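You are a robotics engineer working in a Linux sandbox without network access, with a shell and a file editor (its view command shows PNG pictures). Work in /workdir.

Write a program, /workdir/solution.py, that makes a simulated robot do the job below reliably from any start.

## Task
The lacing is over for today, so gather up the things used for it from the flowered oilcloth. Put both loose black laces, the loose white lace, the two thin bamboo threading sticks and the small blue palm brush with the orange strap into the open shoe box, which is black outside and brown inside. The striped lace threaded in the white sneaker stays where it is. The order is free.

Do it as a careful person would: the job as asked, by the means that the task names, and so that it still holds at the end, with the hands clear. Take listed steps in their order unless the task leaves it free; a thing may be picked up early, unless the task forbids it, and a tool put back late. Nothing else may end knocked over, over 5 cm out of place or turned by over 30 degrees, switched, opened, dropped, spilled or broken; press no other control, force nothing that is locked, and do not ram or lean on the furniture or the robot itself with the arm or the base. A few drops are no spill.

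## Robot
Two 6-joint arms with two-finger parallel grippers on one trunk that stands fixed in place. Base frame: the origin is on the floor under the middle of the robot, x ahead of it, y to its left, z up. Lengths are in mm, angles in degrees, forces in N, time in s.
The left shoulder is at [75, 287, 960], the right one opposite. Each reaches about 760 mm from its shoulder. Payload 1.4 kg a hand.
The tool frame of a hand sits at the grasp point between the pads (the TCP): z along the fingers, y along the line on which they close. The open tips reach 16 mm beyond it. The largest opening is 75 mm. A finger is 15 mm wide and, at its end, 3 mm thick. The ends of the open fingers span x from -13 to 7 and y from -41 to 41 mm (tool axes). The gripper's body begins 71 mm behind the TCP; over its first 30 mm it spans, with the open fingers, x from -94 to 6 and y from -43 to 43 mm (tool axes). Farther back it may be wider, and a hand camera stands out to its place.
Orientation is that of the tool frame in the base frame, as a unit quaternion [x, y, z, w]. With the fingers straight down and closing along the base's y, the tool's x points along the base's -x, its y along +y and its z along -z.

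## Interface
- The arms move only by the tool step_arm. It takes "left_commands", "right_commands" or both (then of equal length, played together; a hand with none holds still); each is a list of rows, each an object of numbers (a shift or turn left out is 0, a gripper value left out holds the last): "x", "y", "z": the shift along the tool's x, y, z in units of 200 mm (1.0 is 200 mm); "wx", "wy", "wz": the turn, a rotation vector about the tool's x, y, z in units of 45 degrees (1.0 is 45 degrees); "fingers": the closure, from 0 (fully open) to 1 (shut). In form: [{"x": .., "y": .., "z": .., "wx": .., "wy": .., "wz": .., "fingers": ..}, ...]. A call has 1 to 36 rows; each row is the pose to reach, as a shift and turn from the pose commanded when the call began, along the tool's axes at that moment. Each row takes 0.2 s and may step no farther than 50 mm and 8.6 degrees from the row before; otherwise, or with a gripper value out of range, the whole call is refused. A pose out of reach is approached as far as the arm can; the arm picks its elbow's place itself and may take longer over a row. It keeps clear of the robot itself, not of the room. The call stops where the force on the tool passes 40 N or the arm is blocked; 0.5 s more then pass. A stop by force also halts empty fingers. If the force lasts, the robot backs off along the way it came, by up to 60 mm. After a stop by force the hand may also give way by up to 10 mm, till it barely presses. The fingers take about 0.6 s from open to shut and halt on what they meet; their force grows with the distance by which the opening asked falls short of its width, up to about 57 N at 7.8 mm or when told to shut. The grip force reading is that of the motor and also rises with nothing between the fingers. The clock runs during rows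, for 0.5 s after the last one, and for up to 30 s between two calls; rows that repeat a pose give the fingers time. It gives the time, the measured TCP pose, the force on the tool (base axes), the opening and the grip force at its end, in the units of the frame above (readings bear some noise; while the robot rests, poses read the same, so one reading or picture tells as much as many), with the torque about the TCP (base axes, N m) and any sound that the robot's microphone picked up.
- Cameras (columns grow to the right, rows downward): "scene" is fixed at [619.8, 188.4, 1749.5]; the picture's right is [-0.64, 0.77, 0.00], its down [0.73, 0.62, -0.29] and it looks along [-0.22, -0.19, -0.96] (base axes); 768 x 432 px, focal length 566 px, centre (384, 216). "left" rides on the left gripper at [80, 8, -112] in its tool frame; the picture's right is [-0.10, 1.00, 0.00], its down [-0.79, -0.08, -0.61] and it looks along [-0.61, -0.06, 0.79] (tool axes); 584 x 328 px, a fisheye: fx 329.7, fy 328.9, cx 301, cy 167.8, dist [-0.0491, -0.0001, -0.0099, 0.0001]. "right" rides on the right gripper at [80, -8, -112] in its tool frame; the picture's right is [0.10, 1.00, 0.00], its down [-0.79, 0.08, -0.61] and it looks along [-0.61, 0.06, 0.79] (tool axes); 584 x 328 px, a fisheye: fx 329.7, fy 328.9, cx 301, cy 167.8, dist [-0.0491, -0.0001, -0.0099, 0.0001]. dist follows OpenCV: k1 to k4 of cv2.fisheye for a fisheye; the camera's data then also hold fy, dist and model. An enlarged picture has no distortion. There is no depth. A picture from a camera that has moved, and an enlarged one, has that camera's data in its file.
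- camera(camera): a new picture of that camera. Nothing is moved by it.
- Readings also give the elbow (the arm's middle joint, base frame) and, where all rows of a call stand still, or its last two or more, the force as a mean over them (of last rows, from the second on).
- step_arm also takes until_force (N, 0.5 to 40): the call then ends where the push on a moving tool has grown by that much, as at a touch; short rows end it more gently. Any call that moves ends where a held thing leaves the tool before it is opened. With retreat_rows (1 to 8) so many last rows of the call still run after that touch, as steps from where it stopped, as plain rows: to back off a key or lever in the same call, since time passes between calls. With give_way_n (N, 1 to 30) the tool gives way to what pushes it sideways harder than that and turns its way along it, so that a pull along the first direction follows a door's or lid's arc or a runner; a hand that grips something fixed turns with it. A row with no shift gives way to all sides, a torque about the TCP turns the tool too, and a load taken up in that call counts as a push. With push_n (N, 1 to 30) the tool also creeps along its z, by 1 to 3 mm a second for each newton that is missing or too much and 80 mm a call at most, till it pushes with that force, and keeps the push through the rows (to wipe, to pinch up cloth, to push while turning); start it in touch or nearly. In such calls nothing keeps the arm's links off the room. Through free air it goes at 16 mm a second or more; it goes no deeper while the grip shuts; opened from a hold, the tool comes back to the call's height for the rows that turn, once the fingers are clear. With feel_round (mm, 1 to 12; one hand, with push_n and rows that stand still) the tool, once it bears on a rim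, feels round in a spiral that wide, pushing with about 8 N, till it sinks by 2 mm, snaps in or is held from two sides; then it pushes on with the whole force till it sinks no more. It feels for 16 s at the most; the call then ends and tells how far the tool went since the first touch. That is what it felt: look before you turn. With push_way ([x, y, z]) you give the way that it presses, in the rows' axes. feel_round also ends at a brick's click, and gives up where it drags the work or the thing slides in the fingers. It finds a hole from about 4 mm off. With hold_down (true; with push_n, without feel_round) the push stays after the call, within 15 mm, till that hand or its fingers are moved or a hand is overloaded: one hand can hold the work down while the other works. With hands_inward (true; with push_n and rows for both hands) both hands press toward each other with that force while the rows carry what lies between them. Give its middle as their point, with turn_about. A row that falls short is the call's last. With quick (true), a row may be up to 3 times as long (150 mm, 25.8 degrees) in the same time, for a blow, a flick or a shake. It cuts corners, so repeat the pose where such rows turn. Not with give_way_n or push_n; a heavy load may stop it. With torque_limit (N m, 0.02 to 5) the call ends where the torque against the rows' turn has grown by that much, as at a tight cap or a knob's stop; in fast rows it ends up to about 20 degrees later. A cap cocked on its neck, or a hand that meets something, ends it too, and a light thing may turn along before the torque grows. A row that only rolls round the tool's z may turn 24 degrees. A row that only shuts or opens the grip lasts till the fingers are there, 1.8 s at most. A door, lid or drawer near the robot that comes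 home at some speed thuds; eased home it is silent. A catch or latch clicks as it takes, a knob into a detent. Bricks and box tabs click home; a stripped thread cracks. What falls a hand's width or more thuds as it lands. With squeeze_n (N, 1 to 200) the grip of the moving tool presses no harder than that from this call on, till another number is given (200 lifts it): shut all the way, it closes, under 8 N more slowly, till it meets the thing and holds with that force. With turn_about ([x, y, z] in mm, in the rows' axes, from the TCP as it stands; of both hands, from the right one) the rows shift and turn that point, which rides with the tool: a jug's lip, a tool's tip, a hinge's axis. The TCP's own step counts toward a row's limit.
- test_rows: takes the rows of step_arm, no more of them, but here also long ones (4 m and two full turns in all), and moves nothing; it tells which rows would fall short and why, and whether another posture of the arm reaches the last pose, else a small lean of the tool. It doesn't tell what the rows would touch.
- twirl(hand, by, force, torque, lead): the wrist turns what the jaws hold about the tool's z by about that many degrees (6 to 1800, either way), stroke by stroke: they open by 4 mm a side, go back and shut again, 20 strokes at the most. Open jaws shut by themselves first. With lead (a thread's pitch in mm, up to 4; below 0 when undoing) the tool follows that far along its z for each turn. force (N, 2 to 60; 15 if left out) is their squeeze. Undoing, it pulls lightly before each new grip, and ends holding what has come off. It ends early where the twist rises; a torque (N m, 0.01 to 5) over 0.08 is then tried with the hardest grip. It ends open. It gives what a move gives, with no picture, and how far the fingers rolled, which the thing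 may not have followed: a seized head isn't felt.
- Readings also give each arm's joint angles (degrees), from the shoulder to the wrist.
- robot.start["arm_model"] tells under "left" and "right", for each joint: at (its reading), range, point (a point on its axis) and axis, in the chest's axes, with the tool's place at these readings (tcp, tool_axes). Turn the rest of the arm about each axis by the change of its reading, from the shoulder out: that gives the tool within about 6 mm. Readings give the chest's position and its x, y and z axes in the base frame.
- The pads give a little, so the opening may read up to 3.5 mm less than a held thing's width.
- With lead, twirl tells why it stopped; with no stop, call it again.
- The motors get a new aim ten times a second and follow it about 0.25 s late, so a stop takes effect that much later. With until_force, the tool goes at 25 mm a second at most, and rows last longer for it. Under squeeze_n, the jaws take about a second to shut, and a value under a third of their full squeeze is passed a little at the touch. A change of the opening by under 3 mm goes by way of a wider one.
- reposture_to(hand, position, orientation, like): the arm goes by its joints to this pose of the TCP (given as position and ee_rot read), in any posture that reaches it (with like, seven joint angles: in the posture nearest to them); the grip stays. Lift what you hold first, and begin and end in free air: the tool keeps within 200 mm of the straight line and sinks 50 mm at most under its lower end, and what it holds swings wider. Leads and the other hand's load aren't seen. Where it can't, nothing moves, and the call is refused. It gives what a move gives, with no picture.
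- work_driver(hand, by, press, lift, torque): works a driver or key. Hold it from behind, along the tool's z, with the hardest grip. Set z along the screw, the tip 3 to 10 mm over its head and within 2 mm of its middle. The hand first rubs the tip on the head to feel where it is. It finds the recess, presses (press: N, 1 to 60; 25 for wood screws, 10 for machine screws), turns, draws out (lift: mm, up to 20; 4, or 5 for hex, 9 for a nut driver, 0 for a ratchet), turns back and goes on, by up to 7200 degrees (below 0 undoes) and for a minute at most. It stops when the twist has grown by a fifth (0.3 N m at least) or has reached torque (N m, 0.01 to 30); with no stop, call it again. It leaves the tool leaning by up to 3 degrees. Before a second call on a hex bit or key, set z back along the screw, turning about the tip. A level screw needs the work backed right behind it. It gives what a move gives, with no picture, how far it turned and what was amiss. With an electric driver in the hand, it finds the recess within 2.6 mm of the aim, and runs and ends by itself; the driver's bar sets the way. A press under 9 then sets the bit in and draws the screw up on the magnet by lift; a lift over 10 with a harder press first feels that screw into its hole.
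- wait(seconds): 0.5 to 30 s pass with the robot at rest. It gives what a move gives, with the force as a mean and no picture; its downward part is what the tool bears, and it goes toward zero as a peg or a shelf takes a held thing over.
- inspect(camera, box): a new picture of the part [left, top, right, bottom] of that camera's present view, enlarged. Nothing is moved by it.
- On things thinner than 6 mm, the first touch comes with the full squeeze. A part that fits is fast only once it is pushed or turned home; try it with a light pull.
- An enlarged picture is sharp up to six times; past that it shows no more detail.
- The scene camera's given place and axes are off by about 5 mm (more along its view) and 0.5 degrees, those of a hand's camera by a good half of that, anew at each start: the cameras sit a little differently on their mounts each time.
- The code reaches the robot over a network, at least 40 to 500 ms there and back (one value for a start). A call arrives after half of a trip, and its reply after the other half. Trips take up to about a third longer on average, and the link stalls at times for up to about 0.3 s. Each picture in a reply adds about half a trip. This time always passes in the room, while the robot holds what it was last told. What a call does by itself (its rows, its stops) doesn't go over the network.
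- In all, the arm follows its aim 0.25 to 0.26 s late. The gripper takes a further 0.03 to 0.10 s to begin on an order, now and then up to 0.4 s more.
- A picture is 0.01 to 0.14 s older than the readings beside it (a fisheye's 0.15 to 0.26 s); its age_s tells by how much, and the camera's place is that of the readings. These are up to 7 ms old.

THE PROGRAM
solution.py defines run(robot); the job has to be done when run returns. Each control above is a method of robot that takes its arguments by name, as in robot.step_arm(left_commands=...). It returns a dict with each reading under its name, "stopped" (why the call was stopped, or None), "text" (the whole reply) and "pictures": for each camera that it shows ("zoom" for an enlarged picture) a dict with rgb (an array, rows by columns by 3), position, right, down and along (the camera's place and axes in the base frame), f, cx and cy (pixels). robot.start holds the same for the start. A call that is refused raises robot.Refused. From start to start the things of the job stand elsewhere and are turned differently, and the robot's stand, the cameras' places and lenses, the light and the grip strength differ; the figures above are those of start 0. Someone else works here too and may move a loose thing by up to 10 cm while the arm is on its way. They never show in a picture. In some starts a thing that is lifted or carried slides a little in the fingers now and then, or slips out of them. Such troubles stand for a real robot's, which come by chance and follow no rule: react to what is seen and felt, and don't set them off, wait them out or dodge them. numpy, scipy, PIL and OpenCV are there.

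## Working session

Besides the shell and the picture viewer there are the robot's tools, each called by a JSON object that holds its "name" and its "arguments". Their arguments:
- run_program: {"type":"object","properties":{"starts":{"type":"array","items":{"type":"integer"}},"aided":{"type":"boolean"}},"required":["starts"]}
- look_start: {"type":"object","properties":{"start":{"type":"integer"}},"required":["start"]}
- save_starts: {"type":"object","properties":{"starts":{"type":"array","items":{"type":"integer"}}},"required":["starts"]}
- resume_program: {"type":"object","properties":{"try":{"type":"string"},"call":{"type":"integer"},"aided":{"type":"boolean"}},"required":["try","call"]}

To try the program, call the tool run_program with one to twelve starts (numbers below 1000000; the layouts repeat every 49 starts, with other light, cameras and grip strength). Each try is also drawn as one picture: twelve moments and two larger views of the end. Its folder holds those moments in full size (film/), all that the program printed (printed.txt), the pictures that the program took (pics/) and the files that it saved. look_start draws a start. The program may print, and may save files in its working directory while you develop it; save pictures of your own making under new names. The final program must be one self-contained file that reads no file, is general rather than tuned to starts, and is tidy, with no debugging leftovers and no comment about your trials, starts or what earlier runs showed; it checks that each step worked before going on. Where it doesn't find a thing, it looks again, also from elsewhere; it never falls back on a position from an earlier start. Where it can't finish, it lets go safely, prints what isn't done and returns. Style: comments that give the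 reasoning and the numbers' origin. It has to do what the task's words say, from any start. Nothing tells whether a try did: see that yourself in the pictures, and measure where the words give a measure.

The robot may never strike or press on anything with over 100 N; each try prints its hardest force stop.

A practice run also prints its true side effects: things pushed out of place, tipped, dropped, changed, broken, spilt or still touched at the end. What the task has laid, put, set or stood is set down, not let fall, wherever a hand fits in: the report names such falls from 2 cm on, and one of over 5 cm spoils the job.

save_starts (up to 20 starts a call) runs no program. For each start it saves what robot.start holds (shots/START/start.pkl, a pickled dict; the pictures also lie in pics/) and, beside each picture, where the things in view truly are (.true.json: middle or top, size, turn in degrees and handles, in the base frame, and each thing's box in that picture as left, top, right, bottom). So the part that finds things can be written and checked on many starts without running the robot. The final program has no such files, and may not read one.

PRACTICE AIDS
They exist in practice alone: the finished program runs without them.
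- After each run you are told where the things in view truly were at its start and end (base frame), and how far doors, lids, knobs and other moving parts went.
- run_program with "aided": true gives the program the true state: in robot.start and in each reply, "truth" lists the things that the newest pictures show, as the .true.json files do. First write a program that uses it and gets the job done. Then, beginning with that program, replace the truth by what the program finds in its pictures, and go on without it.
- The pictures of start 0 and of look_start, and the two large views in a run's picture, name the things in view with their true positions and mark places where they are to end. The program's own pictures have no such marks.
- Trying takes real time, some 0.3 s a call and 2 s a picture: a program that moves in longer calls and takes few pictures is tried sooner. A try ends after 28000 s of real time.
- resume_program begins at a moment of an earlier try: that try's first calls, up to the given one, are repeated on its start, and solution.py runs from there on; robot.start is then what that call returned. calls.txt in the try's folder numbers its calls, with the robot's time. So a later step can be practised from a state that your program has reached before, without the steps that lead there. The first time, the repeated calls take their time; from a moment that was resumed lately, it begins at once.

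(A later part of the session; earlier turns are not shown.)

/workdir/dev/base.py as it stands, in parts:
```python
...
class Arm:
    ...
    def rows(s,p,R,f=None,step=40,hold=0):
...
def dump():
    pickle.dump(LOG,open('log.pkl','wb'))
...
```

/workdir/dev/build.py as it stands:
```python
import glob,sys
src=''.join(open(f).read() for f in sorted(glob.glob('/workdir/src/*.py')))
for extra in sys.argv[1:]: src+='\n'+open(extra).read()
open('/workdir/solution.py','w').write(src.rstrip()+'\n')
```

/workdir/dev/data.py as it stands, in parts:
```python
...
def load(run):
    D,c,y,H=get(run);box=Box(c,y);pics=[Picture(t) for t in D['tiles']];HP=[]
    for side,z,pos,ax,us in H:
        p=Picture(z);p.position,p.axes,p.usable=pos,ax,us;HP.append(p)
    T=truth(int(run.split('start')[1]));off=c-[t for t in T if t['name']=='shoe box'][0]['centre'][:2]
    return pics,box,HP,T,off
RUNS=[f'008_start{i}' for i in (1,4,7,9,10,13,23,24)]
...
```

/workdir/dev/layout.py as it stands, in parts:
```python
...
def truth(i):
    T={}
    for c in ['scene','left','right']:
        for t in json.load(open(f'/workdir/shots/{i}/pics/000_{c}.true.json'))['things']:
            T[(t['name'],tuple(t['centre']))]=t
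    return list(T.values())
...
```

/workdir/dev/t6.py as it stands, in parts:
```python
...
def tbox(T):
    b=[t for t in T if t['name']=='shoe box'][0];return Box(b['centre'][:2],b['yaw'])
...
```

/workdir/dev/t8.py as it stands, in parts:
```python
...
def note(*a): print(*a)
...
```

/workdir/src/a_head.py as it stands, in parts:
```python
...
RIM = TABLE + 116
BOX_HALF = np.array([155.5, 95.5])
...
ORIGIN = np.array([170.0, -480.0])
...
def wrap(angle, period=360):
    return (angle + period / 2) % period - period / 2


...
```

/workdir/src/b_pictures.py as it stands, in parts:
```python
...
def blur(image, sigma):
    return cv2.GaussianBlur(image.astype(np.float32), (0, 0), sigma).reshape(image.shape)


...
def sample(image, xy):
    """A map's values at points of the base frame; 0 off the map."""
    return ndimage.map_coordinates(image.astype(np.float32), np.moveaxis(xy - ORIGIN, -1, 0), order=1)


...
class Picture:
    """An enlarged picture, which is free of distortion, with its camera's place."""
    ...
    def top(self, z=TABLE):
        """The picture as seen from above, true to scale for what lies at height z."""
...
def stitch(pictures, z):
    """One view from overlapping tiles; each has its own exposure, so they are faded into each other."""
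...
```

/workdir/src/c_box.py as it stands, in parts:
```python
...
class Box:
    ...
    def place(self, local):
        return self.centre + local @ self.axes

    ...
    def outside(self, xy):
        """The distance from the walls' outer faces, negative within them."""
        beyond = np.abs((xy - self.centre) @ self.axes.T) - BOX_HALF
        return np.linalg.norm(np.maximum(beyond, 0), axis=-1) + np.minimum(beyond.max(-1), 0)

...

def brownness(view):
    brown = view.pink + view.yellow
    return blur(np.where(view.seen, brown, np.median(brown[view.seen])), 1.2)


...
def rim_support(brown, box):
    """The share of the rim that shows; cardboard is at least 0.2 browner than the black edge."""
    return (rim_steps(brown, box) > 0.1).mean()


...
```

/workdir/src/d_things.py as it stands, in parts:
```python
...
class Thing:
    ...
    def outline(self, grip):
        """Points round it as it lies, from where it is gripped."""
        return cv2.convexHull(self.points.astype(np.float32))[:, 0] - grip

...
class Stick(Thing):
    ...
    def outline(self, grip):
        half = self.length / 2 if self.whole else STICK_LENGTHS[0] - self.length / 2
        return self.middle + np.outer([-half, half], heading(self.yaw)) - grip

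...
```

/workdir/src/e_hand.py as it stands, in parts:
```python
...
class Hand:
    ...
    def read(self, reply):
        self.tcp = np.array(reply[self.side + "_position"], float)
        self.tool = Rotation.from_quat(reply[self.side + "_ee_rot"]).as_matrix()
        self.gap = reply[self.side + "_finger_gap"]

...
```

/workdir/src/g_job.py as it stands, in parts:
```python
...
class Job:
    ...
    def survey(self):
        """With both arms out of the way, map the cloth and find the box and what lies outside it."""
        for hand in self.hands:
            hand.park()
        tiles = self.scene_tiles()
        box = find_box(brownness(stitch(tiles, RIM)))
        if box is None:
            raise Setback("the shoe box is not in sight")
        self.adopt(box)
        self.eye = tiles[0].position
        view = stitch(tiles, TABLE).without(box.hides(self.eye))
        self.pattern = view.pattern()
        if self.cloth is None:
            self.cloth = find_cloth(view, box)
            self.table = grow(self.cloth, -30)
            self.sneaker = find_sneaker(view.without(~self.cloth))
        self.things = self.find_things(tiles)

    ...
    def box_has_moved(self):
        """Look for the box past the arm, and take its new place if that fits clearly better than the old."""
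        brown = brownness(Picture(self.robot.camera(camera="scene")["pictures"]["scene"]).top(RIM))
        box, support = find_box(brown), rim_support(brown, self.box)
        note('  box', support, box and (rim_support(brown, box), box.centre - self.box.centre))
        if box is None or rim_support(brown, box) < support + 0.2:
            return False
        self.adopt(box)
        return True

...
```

View /workdir/v/a.png

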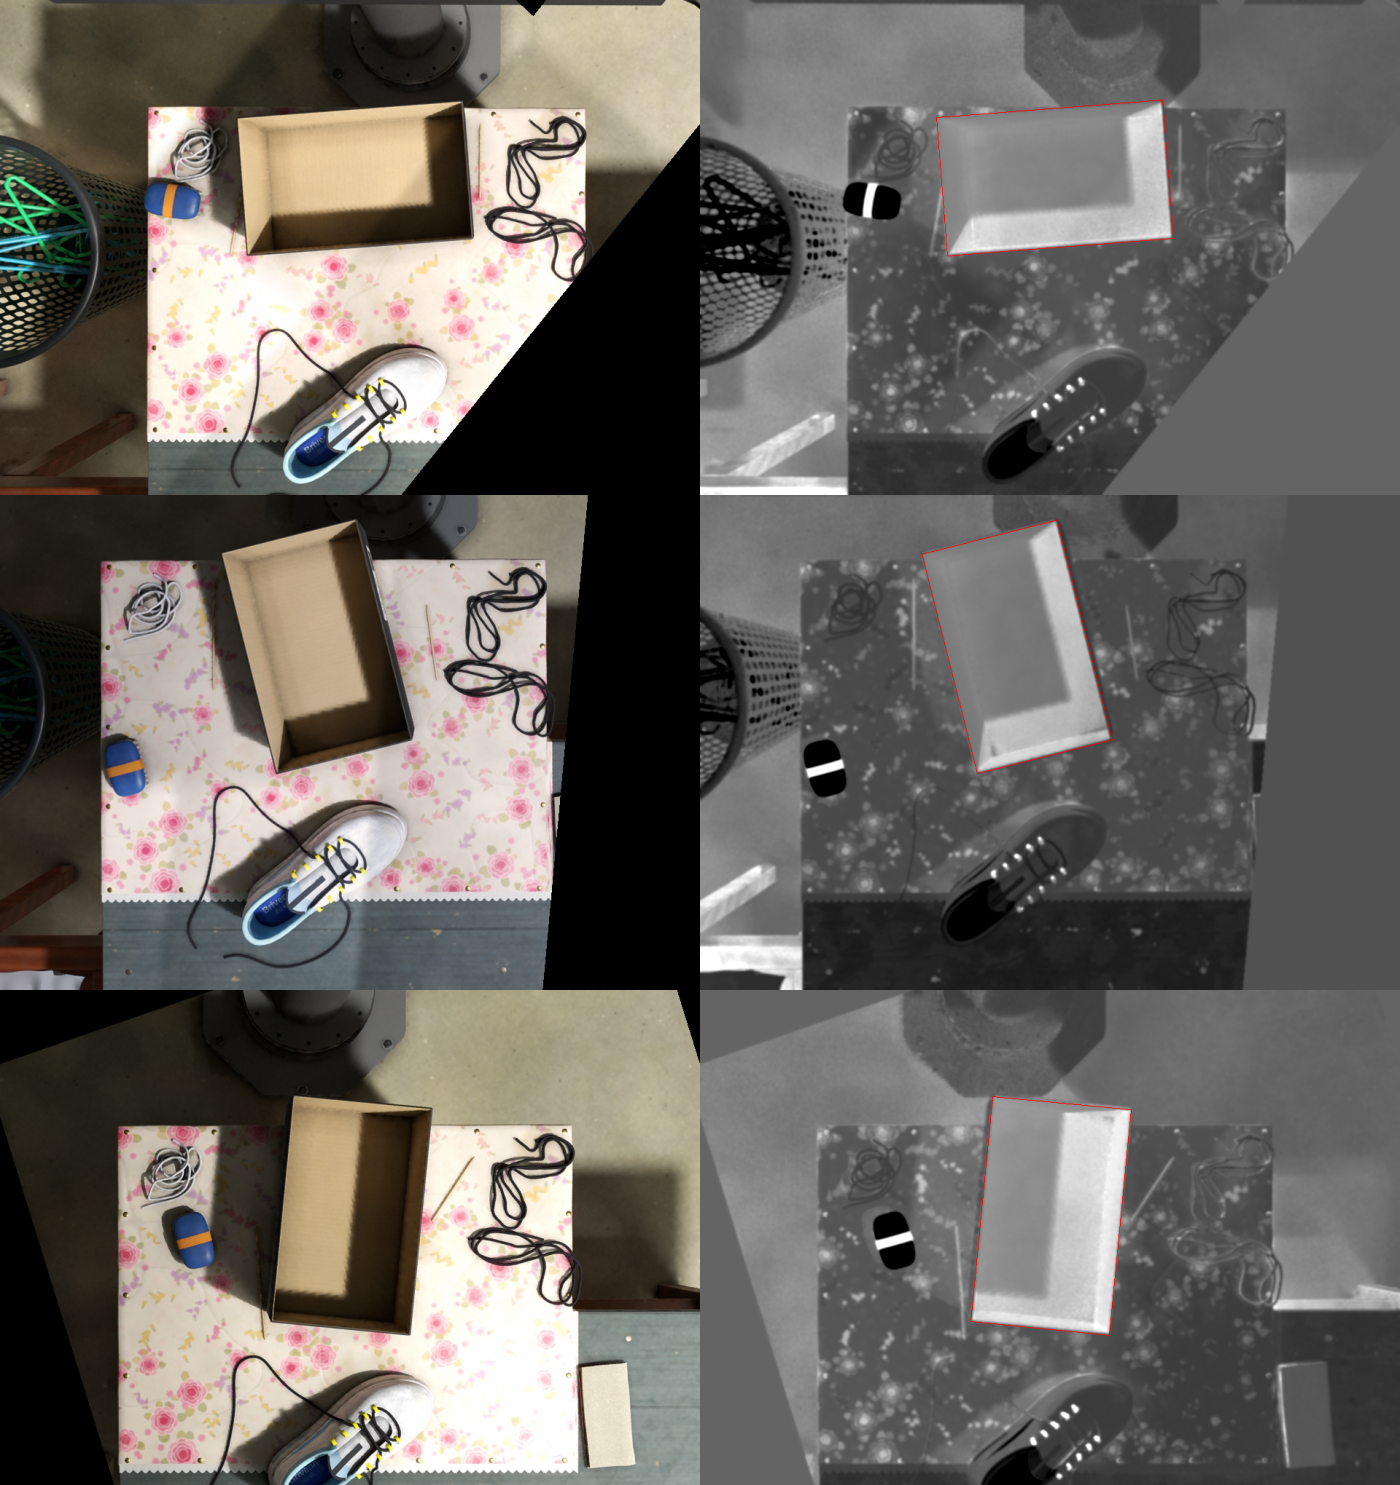

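```bash
cd /workdir && python3 - <<'EOF'
p='src/c_box.py';s=open(p).read()
a=s.index('def brownness')
s=s[:a]+'''class RimView:
    """The scene at the rim's height, where the box's brown inside is a rectangle of known size."""

    def __init__(self, view):
        brown = view.pink + view.yellow
        brown = np.where(view.seen, brown - np.median(brown[view.seen]), 0)
        self.brown, self.light, self.seen = blur(np.clip(brown, -0.2, 0.6), 1.2), blur(view.light, 1.2), view.seen

    def support(self, box):
        """The share of the rim that shows: as a step in brightness where it is lit, and in colour where it is not."""
        normals = np.repeat([[1, 0], [-1, 0], [0, 1], [0, -1]], 40, axis=0)
        edge = (normals + np.tile(np.linspace(-0.92, 0.92, 40), 4)[:, None] * np.abs(normals[:, ::-1])) * BOX_HALF
        places = box.place(edge + np.array([-3.5, 1.5])[:, None, None] * normals)
        brown, light = sample(self.brown, places), sample(self.light, places)
        step = np.maximum(brown[0] - brown[1], 0) / 0.3 + np.abs(light[0] - light[1]) * (brown[0] > brown[1] - 0.05)
        return (np.tanh(step) * (sample(self.seen, places[1]) > 0.99)).mean()

    def find_box(self):
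        small = cv2.resize(self.brown, None, fx=0.25, fy=0.25, interpolation=cv2.INTER_AREA)
        offsets = (np.dstack(np.indices((101, 101))) - 50) * 4.0
        guesses = []
        for yaw in range(0, 180, 4):
            level = Box((0, 0), yaw).outside(offsets)
            inner, outer = (-18 < level) & (level < 0), (0 < level) & (level < 12)
            fit = cv2.filter2D(small, -1, (inner / inner.sum() - outer / outer.sum()).astype(np.float32))
            guesses.append((fit.max(), *(ORIGIN + 4 * np.array(np.unravel_index(fit.argmax(), fit.shape)) + 1.5), yaw))

        def refine(start):
            simplex = start + np.r_[np.zeros((1, 3)), np.diag([4, 4, 1.5])]
            pose = minimize(lambda pose: -self.support(Box(pose[:2], pose[2])), start, method="Nelder-Mead",
                            options={"initial_simplex": simplex, "xatol": 0.05}).x
            return Box(pose[:2], pose[2])

        box = max((refine(np.array(guess[1:])) for guess in sorted(guesses)[-6:]), key=self.support)
        # An arm may hide up to half of the outline.
        return box if self.support(box) > 0.45 else None

'''
open(p,'w').write(s)
p='src/b_pictures.py';s=open(p).read()
s=s.replace("ndimage.map_coordinates(image.astype(np.float32), np.moveaxis(xy - ORIGIN, -1, 0), order=1)","ndimage.map_coordinates(image, np.moveaxis(xy - ORIGIN, -1, 0), np.float32, order=1)")
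open(p,'w').write(s)
p='src/g_job.py';s=open(p).read()
s=s.replace("find_box(brownness(stitch(tiles, RIM)))","RimView(stitch(tiles, RIM)).find_box()")
s=s.replace('''        brown = brownness(Picture(self.robot.camera(camera="scene")["pictures"]["scene"]).top(RIM))
        box, support = find_box(brown), rim_support(brown, self.box)
        note('  box', support, box and (rim_support(brown, box), box.centre - self.box.centre))
        if box is None or rim_support(brown, box) < support + 0.2:
''','''        view = RimView(Picture(self.robot.camera(camera="scene")["pictures"]["scene"]).top(RIM))
        box, support = view.find_box(), view.support(self.box)
        note('  box', support, box and (view.support(box), box.centre - self.box.centre))
        if box is None or view.support(box) < support + 0.2:
''')
open(p,'w').write(s)
EOF
cd dev; python3 - <<'EOF'
from data import *
for run in RUNS:
    pics,box,HP,T,off=load(run);v=RimView(stitch(pics,RIM));t=time.time();b=v.find_box();print(run,box.centre,round(box.yaw,1),round(v.support(box),2),b.centre,round(b.yaw,1),round(v.support(b),2),round(time.time()-t,1),[round(float(v.support(Box(b.centre+d,b.yaw))),2) for d in([30,0],[0,30],[-20,-20],[60,60])])
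from t6 import tbox
for i in range(40):
    st=pickle.load(open(f'/workdir/shots/{i}/start.pkl','rb'));v=RimView(Picture(st['pictures']['scene']).top(RIM));b=v.find_box();t=tbox(truth(i))
    print(i,b and '%s %.1f %.2f'%(np.round(b.centre-t.centre),wrap(b.yaw-t.yaw,180),v.support(b)),end=' | ')
EOF
python3 t8.py 2>&1 | sed 's/np.float64//g; s/array//g' | grep -v things
```

```text
008_start1 [381.3 -44.4] 93.5 0.9 [381.3 -43.7] 93.5 0.92 0.2 [0.32, 0.41, 0.08, 0.12]
008_start4 [414.5   7.3] 94.5 0.88 [414.5   6.1] 94.3 0.9 0.2 [0.41, 0.49, 0.11, 0.1]
008_start7 [480.1   1.8] 174.4 0.92 [478.2   1.1] 174.4 0.95 0.1 [0.44, 0.31, 0.24, 0.06]
008_start9 [490.5 -68.1] -0.8 0.93 [490.5 -67.5] 179.3 0.93 0.2 [0.48, 0.4, 0.15, 0.09]
008_start10 [496.2 -18.3] 5.6 0.92 [496.9 -17.9] 5.6 0.93 0.2 [0.36, 0.24, 0.14, 0.08]
008_start13 [389.2 -32.4] 93.7 0.85 [389.6 -31.7] 94.0 0.87 0.2 [0.29, 0.45, 0.13, 0.09]
008_start23 [534.4  -6.6] 89.9 0.88 [535.1  -6. ] 90.0 0.95 0.2 [0.46, 0.48, 0.17, 0.07]
008_start24 [378.8 -45. ] 14.1 0.84 [377.  -47.5] 13.9 0.95 0.2 [0.09, 0.1, 0.08, 0.1]
0 [ 2. -2.] 0.6 0.93 | 1 [-6. -2.] 0.4 0.86 | 2 [ -7. -10.] -0.1 0.76 | 3 [-12.  -3.] 0.0 0.88 | 4 [-2. -1.] -0.8 0.82 | 5 [-9. -1.] -0.3 0.88 | 6 [ -0. -14.] -0.1 0.81 | 7 [-5.  6.] 0.2 0.77 | 8 [-7.  2.] 0.0 0.93 | 9 [-9.  0.] 0.2 0.79 | 10 [-9. -6.] -0.4 0.85 | 11 [ 3. -7.] 0.3 0.72 | 12 [ -5. -13.] -0.4 0.90 | 13 [-6.  6.] 0.2 0.90 | 14 [-3. -9.] 0.5 0.91 | 15 [-13.  10.] -0.3 0.85 | 16 [-18.  -8.] -0.8 0.88 | 17 [-0. -2.] -0.2 0.94 | 18 [12.  7.] -0.5 0.94 | 19 [-1. -5.] 0.3 0.70 | 20 [-9.  0.] 0.1 0.87 | 21 [-10.  -6.] -0.6 0.85 | 22 [-16.   6.] 0.4 0.83 | 23 [ 2. -5.] 0.9 0.85 | 24 [ 2. -7.] 0.3 0.79 | 25 [  2. -13.] 0.7 0.86 | 26 [-5. 15.] 0.6 0.74 | 27 [ 6. -5.] -0.4 0.82 | 28 [ 2. -9.] 0.2 0.85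 | 29 [ 2. -9.] 1.1 0.70 | 30 [-1. -1.] -0.1 0.76 | 31 [-3. -4.] 0.1 0.70 | 32 [2. 1.] 0.0 0.73 | 33 [-12.  -3.] 0.1 0.82 | 34 [-10.  15.] 0.5 0.83 | 35 [2. 4.] -0.1 0.87 | 36 [-3.  1.] -1.5 0.84 | 37 [ 6. -4.] -0.8 0.79 | 38 [-1.  6.] 0.6 0.95 | 39 [-4. -2.] 0.4 0.87 | 008_start1 survey 2.6
   white lace right -30 0.0 0.0 75.0 20 | (([-15.,   0.]), 0, (0.0), (0.0), 4) 0.4 0.5
   blue palm brush right -75 0.0 0.0 75.0 10 | (([30., -0.]), 0, (0.0), (0.0), 10) 0.0 0.2
   black lace left 75 0.0 0.0 75.0 62 | (([-60.,  16.]), -180, (15.0), (0.0), 37) 0.4 0.5
   black lace left -30 10.0 0.0 75.0 50 | (([-90.,  24.]), -30, (-5.0), (0.0), 31) 0.3 0.4
   bamboo stick RAKE ('right', 0, (0.0), (30.0)) [  0.1 -48.9] 0.1
008_start4 survey 2.6
   white lace right -30 0.0 0.0 75.0 22 | (([-15.,   0.]), 0, (0.0), (0.0), 4) 0.2 0.4
   blue palm brush right 81 0.0 0.0 75.0 0 | (([-15.,   0.]), 0, (0.0), (0.0), 8) 0.0 0.1
   black lace left 75 0.0 0.0 61.0 60 | (([60., 16.]), -165, (-5.0), (0.0), 27) 0.4 0.5
   black lace left -30 0.0 0.0 75.0 39 | (([75., -8.]), -180, (-5.0), (0.0), 23) 0.3 0.5
   bamboo stick RAKE ('left', 0, (0.0), (-32.5)) [ 0.  48.9] 0.1
   bamboo stick right -10 0.0 0.0 18.0 0 | (([ 0., 32.]), -165, (0.0), (-6.0), 66) 0.0 0.1
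008_start7 survey 2.6
   white lace right -30 0.0 0.0 75.0 21 | (([-15.,   0.]), -180, (20.0), (0.0), 20) 0.3 0.4
   blue palm brush right 16 5.0 0.0 75.0 4 | (([90., -0.]), -180, (0.0), (0.0), 15) 0.0 0.2
   black lace left 75 0.0 0.0 61.0 65 | (([-30.,  -8.]), -180, (20.0), (0.0), 34) 0.4 0.6
   black lace left -45 0.0 0.0 61.0 40 | (([-60.,   0.]), 165, (25.0), (0.0), 33) 0.4 0.5
   bamboo stick left -33 20.0 0.0 18.0 20 | (([-30., -24.]), -180, (20.0), (0.0), 41) 0.0 0.2
   bamboo stick RAKE ('right', 4, (15.0), (30.0)) [  3.1 -46.4] 0.1
008_start9 survey 2.6
   white lace right -15 0.0 0.0 75.0 27 | (([15., -0.]), -180, (5.0), (0.0), 5) 0.4 0.5
   blue palm brush right 106 0.0 0.0 75.0 0 | (([90., -0.]), -180, (-5.0), (0.0), 22) 0.0 0.2
   black lace left 75 0.0 0.0 61.0 63 | (([-45.,   0.]), 165, (35.0), (0.0), 40) 0.4 0.6
   black lace left -30 0.0 0.0 75.0 41 | (([-75.,   0.]), 165, (40.0), (0.0), 39) 0.3 0.4
   bamboo stick right 11 40.0 12.5 18.0 72 | (([-45., -24.]), -165, (40.0), (0.0), 61) 0.0 0.2
   bamboo stick left -29 5.0 0.0 18.0 10 | (([-0., 40.]), -150, (5.0), (-24.0), 68) 0.0 0.2
008_start10 survey 2.5
   white lace right -15 0.0 0.0 75.0 21 | (([-60., -32.]), 90, (-5.0), (0.0), 12) 0.3 0.4
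   blue palm brush right 96 0.0 0.0 75.0 0 | (([-60., -32.]), 90, (-5.0), (0.0), 28) 0.0 0.2
   black lace left 75 0.0 0.0 75.0 63 | (([30., 32.]), -150, (-20.0), (0.0), 33) 0.4 0.5
   black lace left -45 0.0 0.0 61.0 41 | (([75.,  0.]), -15, (35.0), (0.0), 33) 0.3 0.4
   bamboo stick right -5 0.0 7.5 18.0 28 | (([-15.,  32.]), -15, (0.0), (18.0), 50) 0.0 0.1
   bamboo stick left -20 15.0 0.0 18.0 10 | (([15., 32.]), 0, (20.0), (0.0), 55) 0.0 0.1
008_start13 survey 2.8
   white lace right -30 0.0 0.0 75.0 20 | (([-15.,  -0.]), 0, (0.0), (0.0), 4) 0.3 0.4
   blue palm brush right 58 0.0 0.0 75.0 0 | (([30., -0.]), 0, (0.0), (0.0), 6) 0.0 0.1
   black lace left 75 0.0 0.0 75.0 63 | (([-45.,   8.]), -180, (10.0), (0.0), 38) 0.4 0.5
   black lace left -45 10.0 0.0 61.0 46 | (([-75.,  24.]), -30, (-5.0), (0.0), 34) 0.2 0.4
008_start23 survey 2.7
   white lace right -30 0.0 0.0 75.0 26 | (([-15.,  -0.]), -180, (-15.0), (0.0), 32) 0.4 0.5
   blue palm brush right -10 15.0 0.0 75.0 10 | (([-30.,  -8.]), -165, (10.0), (12.0), 62) 0.0 0.1
   black lace left 75 0.0 0.0 75.0 65 | (([30., 16.]), -15, (0.0), (-6.0), 62) 0.4 0.5
   black lace left -45 0.0 0.0 75.0 45 | (([ 75., -32.]), 150, (-5.0), (12.0), 64) 0.3 0.4
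   bamboo stick left -103 0.0 0.0 18.0 0 | (([ 60., -40.]), 135, (-5.0), (12.0), 63) 0.0 0.1
008_start24 survey 2.6
   white lace right -30 0.0 0.0 75.0 22 | (([-15.,  -0.]), 0, (0.0), (0.0), 1) 0.4 0.5
   blue palm brush right 16 15.0 0.0 75.0 10 | (([45.,  0.]), 0, (15.0), (0.0), 17) 0.0 0.1
   black lace left 60 0.0 0.0 75.0 64 | (([-60., -16.]), 0, (-5.0), (0.0), 20) 0.3 0.5
   black lace left -45 0.0 0.0 61.0 41 | (([-75.,  16.]), -15, (-5.0), (0.0), 18) 0.2 0.4
   bamboo stick right 0 0.0 0.0 18.0 0 | (([-30.,  24.]), 0, (0.0), (0.0), 31) 0.0 0.1
   bamboo stick left 8 0.0 0.0 18.0 0 | (([-30.,  24.]), 0, (0.0), (0.0), 31) 0.0 0.1
   bamboo stick right 73 0.0 0.0 18.0 0 | (([  0., -24.]), 15, (0.0), (0.0), 52) 0.0 0.1
```

```bash
cd /workdir/dev && cat > x_log.py <<'EOF'
import pickle as _pickle, traceback as _tb, builtins as _bi, re as _re
_inner_run=run
_LOG=open('trace.txt','w')
def _fmt(a):
    if isinstance(a,dict): return '{'+' '.join(f'{k}={_fmt(v)}' for k,v in a.items() if k!='axes')+'}'
    if isinstance(a,Hand): return a.side
    if isinstance(a,(list,tuple)): return '('+' '.join(_fmt(v) for v in a)+')'
    if isinstance(a,(float,np.floating)): return f'{a:.2f}'.rstrip('0').rstrip('.')
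    return str(a)
def note(*a):
    _bi.print(*[_fmt(x) for x in a],file=_LOG,flush=True)
_DUMP=[]
class _Spy:
    def __init__(s,robot): s._r=robot;s.start=robot.start;s.Refused=robot.Refused;s.n=0
    def __getattr__(s,name):
        f=getattr(s._r,name)
        def g(**kw):
            s.n+=1
            try: r=f(**kw)
            except s.Refused as e:
                note(s.n,name,'REFUSED',e);raise
            if name=='step_arm':
                side='left' if 'left_commands' in kw else 'right';rows=kw[side+'_commands'];l=rows[-1]
                extra=[t for t in r['text'].split('\n') if t.strip() and not t.startswith(('time','left_','right_','chest','left joints allow','right joints allow'))]
                note('#',s.n,f"t={r['time']}",side[0],len(rows),'d',np.round([l['x']*200,l['y']*200,l['z']*200],1),'->',r[side+'_position'],'F',r[side+'_force'],'gap',r[side+'_finger_gap'],r[side+'_gripper_force'],{k:v for k,v in kw.items() if 'commands' not in k} or '')
                if extra or r['stopped']: note('!',s.n,r['stopped'] or '',extra or '')
            else: note('#',s.n,name,kw)
            return r
        return g
_look=Job.look
def _look2(self,hand):
    p,ok=_look(self,hand);_DUMP.append((self.robot.n,hand.side,p.position,p.axes,hand.tips,hand.axes,hand.gap,self.box.centre,self.box.yaw));return p,ok
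Job.look=_look2
def run(robot):
    np.set_printoptions(precision=1,suppress=True,linewidth=200)
    try: _inner_run(_Spy(robot))
    except Exception:
        note(_tb.format_exc());_bi.print('CRASH',_tb.format_exc()[-300:])
    _pickle.dump(_DUMP,open('dump.pkl','wb'))
EOF
python3 build.py x_log.py
```

```text
(no output)
```

{"name": "run_program", "arguments": {"starts": [0,1,13,19]}}

```text
start 0: the program ran to its end; ended at 359 s after 277 calls; force stops 0; side effects: none; picture: runs/012_start0/film.png
truly, at the start (base frame, mm): black lace middle [420.0, 271.0, 725.0]; shoe box middle [465.0, 10.0, 778.0], turned 180.0 degrees; black lace middle [545.0, 275.0, 725.0]; bamboo lacing stick middle [514.0, -224.0, 722.0], turned 94.0 degrees; short bamboo stick middle [419.0, 143.0, 722.0], turned 23.0 degrees; white lace middle [419.0, -253.0, 727.0]; blue palm brush middle [603.0, -239.0, 735.0], turned 65.0 degrees
truly, at the end (base frame, mm): black lace middle [420.0, 271.0, 725.0]; shoe box middle [465.0, 10.0, 778.0], turned 180.0 degrees; black lace middle [545.0, 275.0, 725.0]; bamboo lacing stick middle [514.0, -224.0, 722.0], turned 94.0 degrees; short bamboo stick middle [419.0, 143.0, 722.0], turned 23.0 degrees; white lace middle [419.0, -253.0, 727.0]; blue palm brush middle [603.0, -239.0, 735.0], turned 65.0 degrees
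Trying again: the box has been moved.
Trying again: the box has been moved.
Trying again: the box has been moved.
Trying again: the box has been moved.
Trying again: the box has been moved.
Trying again: the box has been moved.
Trying again: the box has been moved.
Trying again: the box has been moved.
Trying again: the box has been moved.
Trying again: the box has been moved.
Trying again: the box has been moved.
Trying again: the box has been moved.
Trying again: the box has been moved.
Trying again: the box has been moved.
Trying again: the box has been moved.
Trying again: the box has been moved.
Trying again: the box has been moved.
Trying again: the box has been moved.
Not put into the box: 1 x white lace, 1 x blue palm brush, 2 x black lace, 2 x bamboo stick

start 1: the program ran to its end; ended at 606 s after 397 calls; force stops 0; side effects: none; picture: runs/012_start1/film.png
truly, at the start (base frame, mm): black lace middle [370.0, 221.0, 725.0]; shoe box middle [386.0, -42.0, 778.0], turned -87.0 degrees; black lace middle [495.0, 225.0, 725.0]; bamboo lacing stick middle [410.0, -215.0, 722.0], turned -180.0 degrees; short bamboo stick middle [369.0, 148.0, 722.0], turned -1.0 degrees; white lace middle [369.0, -303.0, 727.0]; blue palm brush middle [542.0, -198.0, 734.0], turned -66.0 degrees
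truly, at the end (base frame, mm): black lace middle [415.0, 71.0, 745.0]; shoe box middle [410.0, -41.0, 778.0], turned -86.0 degrees; black lace middle [386.0, -54.0, 732.0]; bamboo lacing stick middle [376.0, 29.0, 737.0], turned 123.0 degrees; short bamboo stick middle [362.0, -62.0, 733.0], turned -82.0 degrees; white lace middle [435.0, -66.0, 732.0]; blue palm brush middle [409.0, -134.0, 738.0], turned 94.0 degrees
All six things are in the box.

start 13: the program ran to its end; ended at 875 s after 492 calls; force stops 0; side effects: none; picture: runs/012_start13/film.png
truly, at the start (base frame, mm): black lace middle [320.0, 221.0, 725.0]; shoe box middle [395.0, -39.0, 778.0], turned 94.0 degrees; black lace middle [445.0, 225.0, 725.0]; bamboo lacing stick middle [360.0, -215.0, 722.0], turned -180.0 degrees; short bamboo stick middle [330.0, 125.0, 722.0], turned -180.0 degrees; white lace middle [319.0, -303.0, 727.0]; blue palm brush middle [421.0, -347.0, 734.0], turned 57.0 degrees
truly, at the end (base frame, mm): black lace middle [351.0, -70.0, 742.0]; shoe box middle [379.0, -41.0, 778.0], turned 94.0 degrees; black lace middle [376.0, -101.0, 734.0]; bamboo lacing stick middle [397.0, -82.0, 740.0], turned 83.0 degrees; short bamboo stick middle [349.0, -132.0, 736.0], turned -134.0 degrees; white lace middle [405.0, -68.0, 729.0]; blue palm brush middle [373.0, -7.0, 741.0], turned 97.0 degrees
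Trying again: the fingers missed the black lace.
All six things are in the box.

start 19: the program ran to its end; ended at 397 s after 260 calls; force stops 0; side effects: none; picture: runs/012_start19/film.png
truly, at the start (base frame, mm): black lace middle [320.0, 271.0, 725.0]; shoe box middle [368.0, 4.0, 778.0], turned -8.0 degrees; black lace middle [445.0, 275.0, 725.0]; bamboo lacing stick middle [324.0, -147.0, 722.0], turned 1.0 degrees; short bamboo stick middle [315.0, 188.0, 722.0], turned -25.0 degrees; white lace middle [319.0, -252.0, 727.0]; blue palm brush middle [413.0, -206.0, 734.0], turned 157.0 degrees
truly, at the end (base frame, mm): black lace middle [320.0, 271.0, 725.0]; shoe box middle [368.0, 4.0, 778.0], turned -8.0 degrees; black lace middle [445.0, 275.0, 725.0]; bamboo lacing stick middle [324.0, -147.0, 722.0], turned 1.0 degrees; short bamboo stick middle [315.0, 188.0, 722.0], turned -25.0 degrees; white lace middle [319.0, -252.0, 727.0]; blue palm brush middle [413.0, -206.0, 734.0], turned 157.0 degrees
Trying again: the box has been moved.
Trying again: the box has been moved.
Trying again: the box has been moved.
Trying again: the box has been moved.
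Trying again: the box has been moved.
Trying again: the box has been moved.
Trying again: the box has been moved.
Trying again: the box has been moved.
Trying again: the box has been moved.
Trying again: the box has been moved.
Trying again: the box has been moved.
Trying again: the box has been moved.
Trying again: the box has been moved.
Trying again: the box has been moved.
Trying again: the box has been moved.
Trying again: the box has been moved.
Trying again: the box has been moved.
Trying again: the box has been moved.
Not put into the box: 1 x white lace, 1 x blue palm brush, 2 x black lace, 2 x bamboo stick
```

```bash
cd /workdir/runs; grep -v '^#' 012_start1/trace.txt | cut -c1-250
```

```text
  things ((white lace [ 366.7 -295. ] 1743 True 0 0) (blue palm brush [ 537.5 -197.6] 3561 True 82 0) (black lace [478.  209.4] 3260 True 0 0) (black lace [353.9 220.8] 2931 True 0 0) (bamboo stick [ 408.  -215.8] 507 True 167 0.95))
FETCH white lace [ 366.7 -295. ] {hand=right tips=[ 371.  -302.3  720. ] gap=75 cost=19.85 yaw=345 pitch=0 lean=0}
  located [-8.7 -4.7  3.3 -2.6 -1.9  0.6] tips [ 360.6 -308.4  905.4]
  box 0.91 (0.92 [-1.  -0.2])
  located [-8.1 -2.6  3.3 -2.9 -1.9  1.1] tips [ 371.9 -299.6  811. ]
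  located [-8.1 -2.1  3.7 -3.1 -1.9  1.1] tips [ 371.4 -301.   770.6]
  down True [ 371.4 -301.6  724.4] [ 371.  -302.3  720. ] 724.13
  placing {hand=right tips=[382.3 -58.7 723. ] gap=75 cost=3.26 yaw=93.52 pitch=0 lean=0}
  box 0.86 (0.87 [-0.7 -0.2])
  located [-0.4  1.3  4.7 -0.9 -3.7  0.8] tips [390.2 -55.  876. ]
  set True [380.8 -60.1 726.4] [382.3 -58.7 723. ] 6.5
  things ((blue palm brush [ 541.4 -198.6] 3543 True 82 0) (black lace [480.5 214.8] 2955 True 0 0) (black lace [355.  220.2] 2964 True 0 0) (bamboo stick [ 407.2 -215.6] 506 True 166 0.97))
FETCH blue palm brush [ 541.4 -198.6] {hand=right tips=[ 541.4 -198.6  720. ] gap=75 cost=18.5 yaw=290.91 pitch=-5 lean=5}
  located [-9.9  1.2  1.4 -2.6 -1.8  0.5] tips [ 531.1 -202.8  900.3]
  box 0.89 (0.9 [-0.9 -0.3])
  located [-10.3   2.1   1.9  -2.7  -1.8   0.6] tips [ 544.1 -197.3  817.2]
  located [-10.4   2.8   2.4  -2.6  -1.8   0.8] tips [ 541.4 -196.6  774. ]
  down True [ 542.3 -198.8  729. ] [ 541.4 -198.6  720. ] 724.41
  placing {hand=right tips=[ 409.9 -132.6  723.5] gap=75 cost=12.1 yaw=94.13 pitch=-5 lean=0}
  box 0.71 (0.82 [-2.1 -0.1])
  located [ 0.8  0.2  6.8 -1.3 -3.3  0.8] tips [ 420.6 -135.9  872.9]
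  set True [ 404.6 -136.7  733.8] [ 409.9 -132.6  723.5] 48.1
  things ((black lace [480.4 214.9] 2952 True 0 0) (black lace [354.9 220.3] 2964 True 0 0) (bamboo stick [ 408.5 -215.6] 504 True 166 0.98))
FETCH black lace [354.9 220.3] {hand=left tips=[362.4 215.4 720. ] gap=61 cost=49.62 yaw=300 pitch=10 lean=0}
  located [-5.6 -7.1  0.  -3.4 -2.9  0.2] tips [353.4 210.5 901.1]
  box 0.92 (0.93 [-0.7 -0.1])
  located [-5.9 -9.  -0.8 -3.2 -3.2  0.2] tips [362.7 212.9 812.1]
  located [-5.2 -8.2  0.5 -3.5 -3.   0.2] tips [363.5 215.1 771.7]
  down True [361.7 216.1 720.1] [362.4 215.4 720. ] 718.9
  placing {hand=left tips=[423.4  34.  724.5] gap=55 cost=20.61 yaw=243.98 pitch=-5 lean=0}
  box 0.81 (0.82 [-0.4  0.1])
  located [-11.   -9.3  -6.4  -4.   -0.7   0.6] tips [417.   31.2 869.3]
  set False [421.9  34.7 725.8] [423.4  34.  724.5] 4.3
  things ((black lace [489.3 219.7] 2563 True 0 0) (bamboo stick [ 407.7 -215.6] 509 True 167 0.98))
FETCH black lace [489.3 219.7] {hand=left tips=[488.9 226.  720. ] gap=75 cost=56.87 yaw=75 pitch=0 lean=0}
  located [-6.6 -0.7  1.8 -2.6 -3.3  0.6] tips [493.1 237.6 911.8]
  box 0.9 (0.91 [-0.7  0.3])
  located [-6.5 -0.8  2.5 -2.8 -3.4  0.6] tips [490.8 224.4 812.8]
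  located [-6.3 -0.8  2.7 -2.9 -3.4  0.6] tips [489.8 224.6 770.5]
  down True [487.  225.8 720.2] [488.9 226.  720. ] 719.74
  placing {hand=left tips=[379.6 -29.1 723.5] gap=55 cost=24.33 yaw=424 pitch=-5 lean=0}
  box 0.81 (0.82 [-0.6 -0.1])
  located [ 4.9 14.2 -1.7 -5.8  0.2 -1.2] tips [389.4 -14.3 870.4]
  set False [380.  -28.6 724.9] [379.6 -29.1 723.5] 5.7
  things ((bamboo stick [ 407.5 -215.6] 510 True 168 0.98))
FETCH bamboo stick [ 407.5 -215.6] None
  rake {hand=right tips=[ 407.4 -204.9  720. ] gap=0 cost=30 yaw=0.4 pitch=0 lean=30} [  0.3 -48.8]
  located [-9.  -7.3 -3.4 -3.  -2.1  0.9] tips [ 396.5 -227.   891.1]
  box 0.89 (0.9 [-0.8 -0.4])
  located [-9.3 -6.9 -2.8 -3.  -2.2  0.8] tips [ 408.7 -215.5  813.4]
  located [-9.2 -6.5 -2.9 -3.2 -2.5  0.8] tips [ 408.  -215.1  771.3]
  down True [ 407.7 -204.3  721.7] [ 407.4 -204.9  720. ] 720.13
  things ((bamboo stick [ 408.  -235.9] 503 True 165 0.8))
FETCH bamboo stick [ 408.  -235.9] {hand=right tips=[ 408.  -235.9  720. ] gap=18 cost=26 yaw=358.51 pitch=-5 lean=7.5}
  located [-6.3 -5.5  0.6 -2.7 -2.5  0.9] tips [ 410.5 -236.6  906.3]
  box 0.9 (0.9 [-0.8 -0.3])
  located [-6.8 -5.2  1.8 -2.6 -2.6  1. ] tips [ 408.4 -234.8  814.9]
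  located [-6.8 -5.   1.9 -2.6 -2.6  1.1] tips [ 408.1 -234.8  772. ]
  down True [ 408.2 -235.4  725.6] [ 408.  -235.9  720. ] 723.62
  placing {hand=right tips=[376.6  16.3 723.5] gap=24 cost=18.98 yaw=303.94 pitch=-5 lean=0}
  box 0.79 (0.79 [-0.5 -0.2])
  located [-8.1  1.6  2.4 -1.2 -3.1  0.7] tips [376.9  23.1 878.6]
  set True [376.6  21.  732.7] [376.6  16.3 723.5] 2.4
  things ()
  view [ 289.8 -130.3] 94.06 {hand=left tips=[ 260.3 -130.3  910.1] gap=75 cost=4.07 yaw=180 pitch=-25 lean=0}
  located [-15.5  -6.5 -14.7  -2.8   2.    0.8] tips [ 239.1 -149.   899.4]
  things ()
  view [278.5  29.3] 94.06 {hand=left tips=[249.   29.3 910.1] gap=75 cost=4.07 yaw=180 pitch=-25 lean=0}
  located [-17.9 -10.6  -9.5  -2.4   1.7  -0. ] tips [243.   22.2 912.3]
  things ()
  view [391.6 138.1] 184.06 {hand=left tips=[391.6 167.6 910.1] gap=75 cost=4.07 yaw=90 pitch=-25 lean=0}
  located [-7.4 -2.3  5.7 -2.2 -3.7  0.1] tips [402.5 175.2 922. ]
  things ((bamboo stick [365.  143.8] 331 True 108 0.95))
FETCH bamboo stick [365.  143.8] {hand=left tips=[365.  143.8 720. ] gap=18 cost=48 yaw=-0.65 pitch=15 lean=-12.5}
  located [-6.1 -4.6  2.4 -3.2 -2.8 -0.1] tips [365.  141.1 894.9]
  box 0.93 (0.94 [-0.2 -0.4])
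  located [-5.9 -4.7  3.7 -3.1 -2.7 -0.2] tips [365.7 143.3 815.5]
  located [-5.5 -4.5  3.3 -2.9 -3.  -0.2] tips [365.7 143.2 774. ]
  down True [363.8 144.4 722.4] [365.  143.8 720. ] 718.29
  placing {hand=left tips=[381.5 -58.6 724.6] gap=24 cost=44.23 yaw=274.06 pitch=15 lean=0}
  box 0.8 (0.81 [-0.2 -0.5])
  located None tips [381.6 -58.3 877. ]
  set True [381.1 -57.9 752.2] [381.5 -58.6 724.6] 2.4
  things ()
```

```bash
cd /workdir && ls . src dev runs && wc -l src/*.py
```

```text
.:
dev
pics
runs
shots
solution.py
src
start0
v

dev:
base.py
build.py
core.py
data.py
geo.py
layout.py
loc0.py
mosaic.py
runpics.py
sheet.py
t1.py
t2.py
t3.py
t4.py
t5.py
t6.py
t7.py
t8.py
x_collect.py
x_exp1.py
x_exp2.py
x_log.py

runs:
002_start1
004_start0
005_start0
006_start0
007_start13
007_start2
008_start1
008_start10
008_start13
008_start16
008_start2
008_start23
008_start24
008_start3
008_start30
008_start4
008_start7
008_start9
009_start2
009_start3
010_start0
010_start19
011_start0
011_start14
011_start19
011_start2
012_start0
012_start1
012_start13
012_start19

src:
a_head.py
b_pictures.py
c_box.py
d_things.py
e_hand.py
f_plans.py
g_job.py
   70 src/a_head.py
  152 src/b_pictures.py
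   70 src/c_box.py
  287 src/d_things.py
  204 src/e_hand.py
  119 src/f_plans.py
  265 src/g_job.py
 1167 total
```

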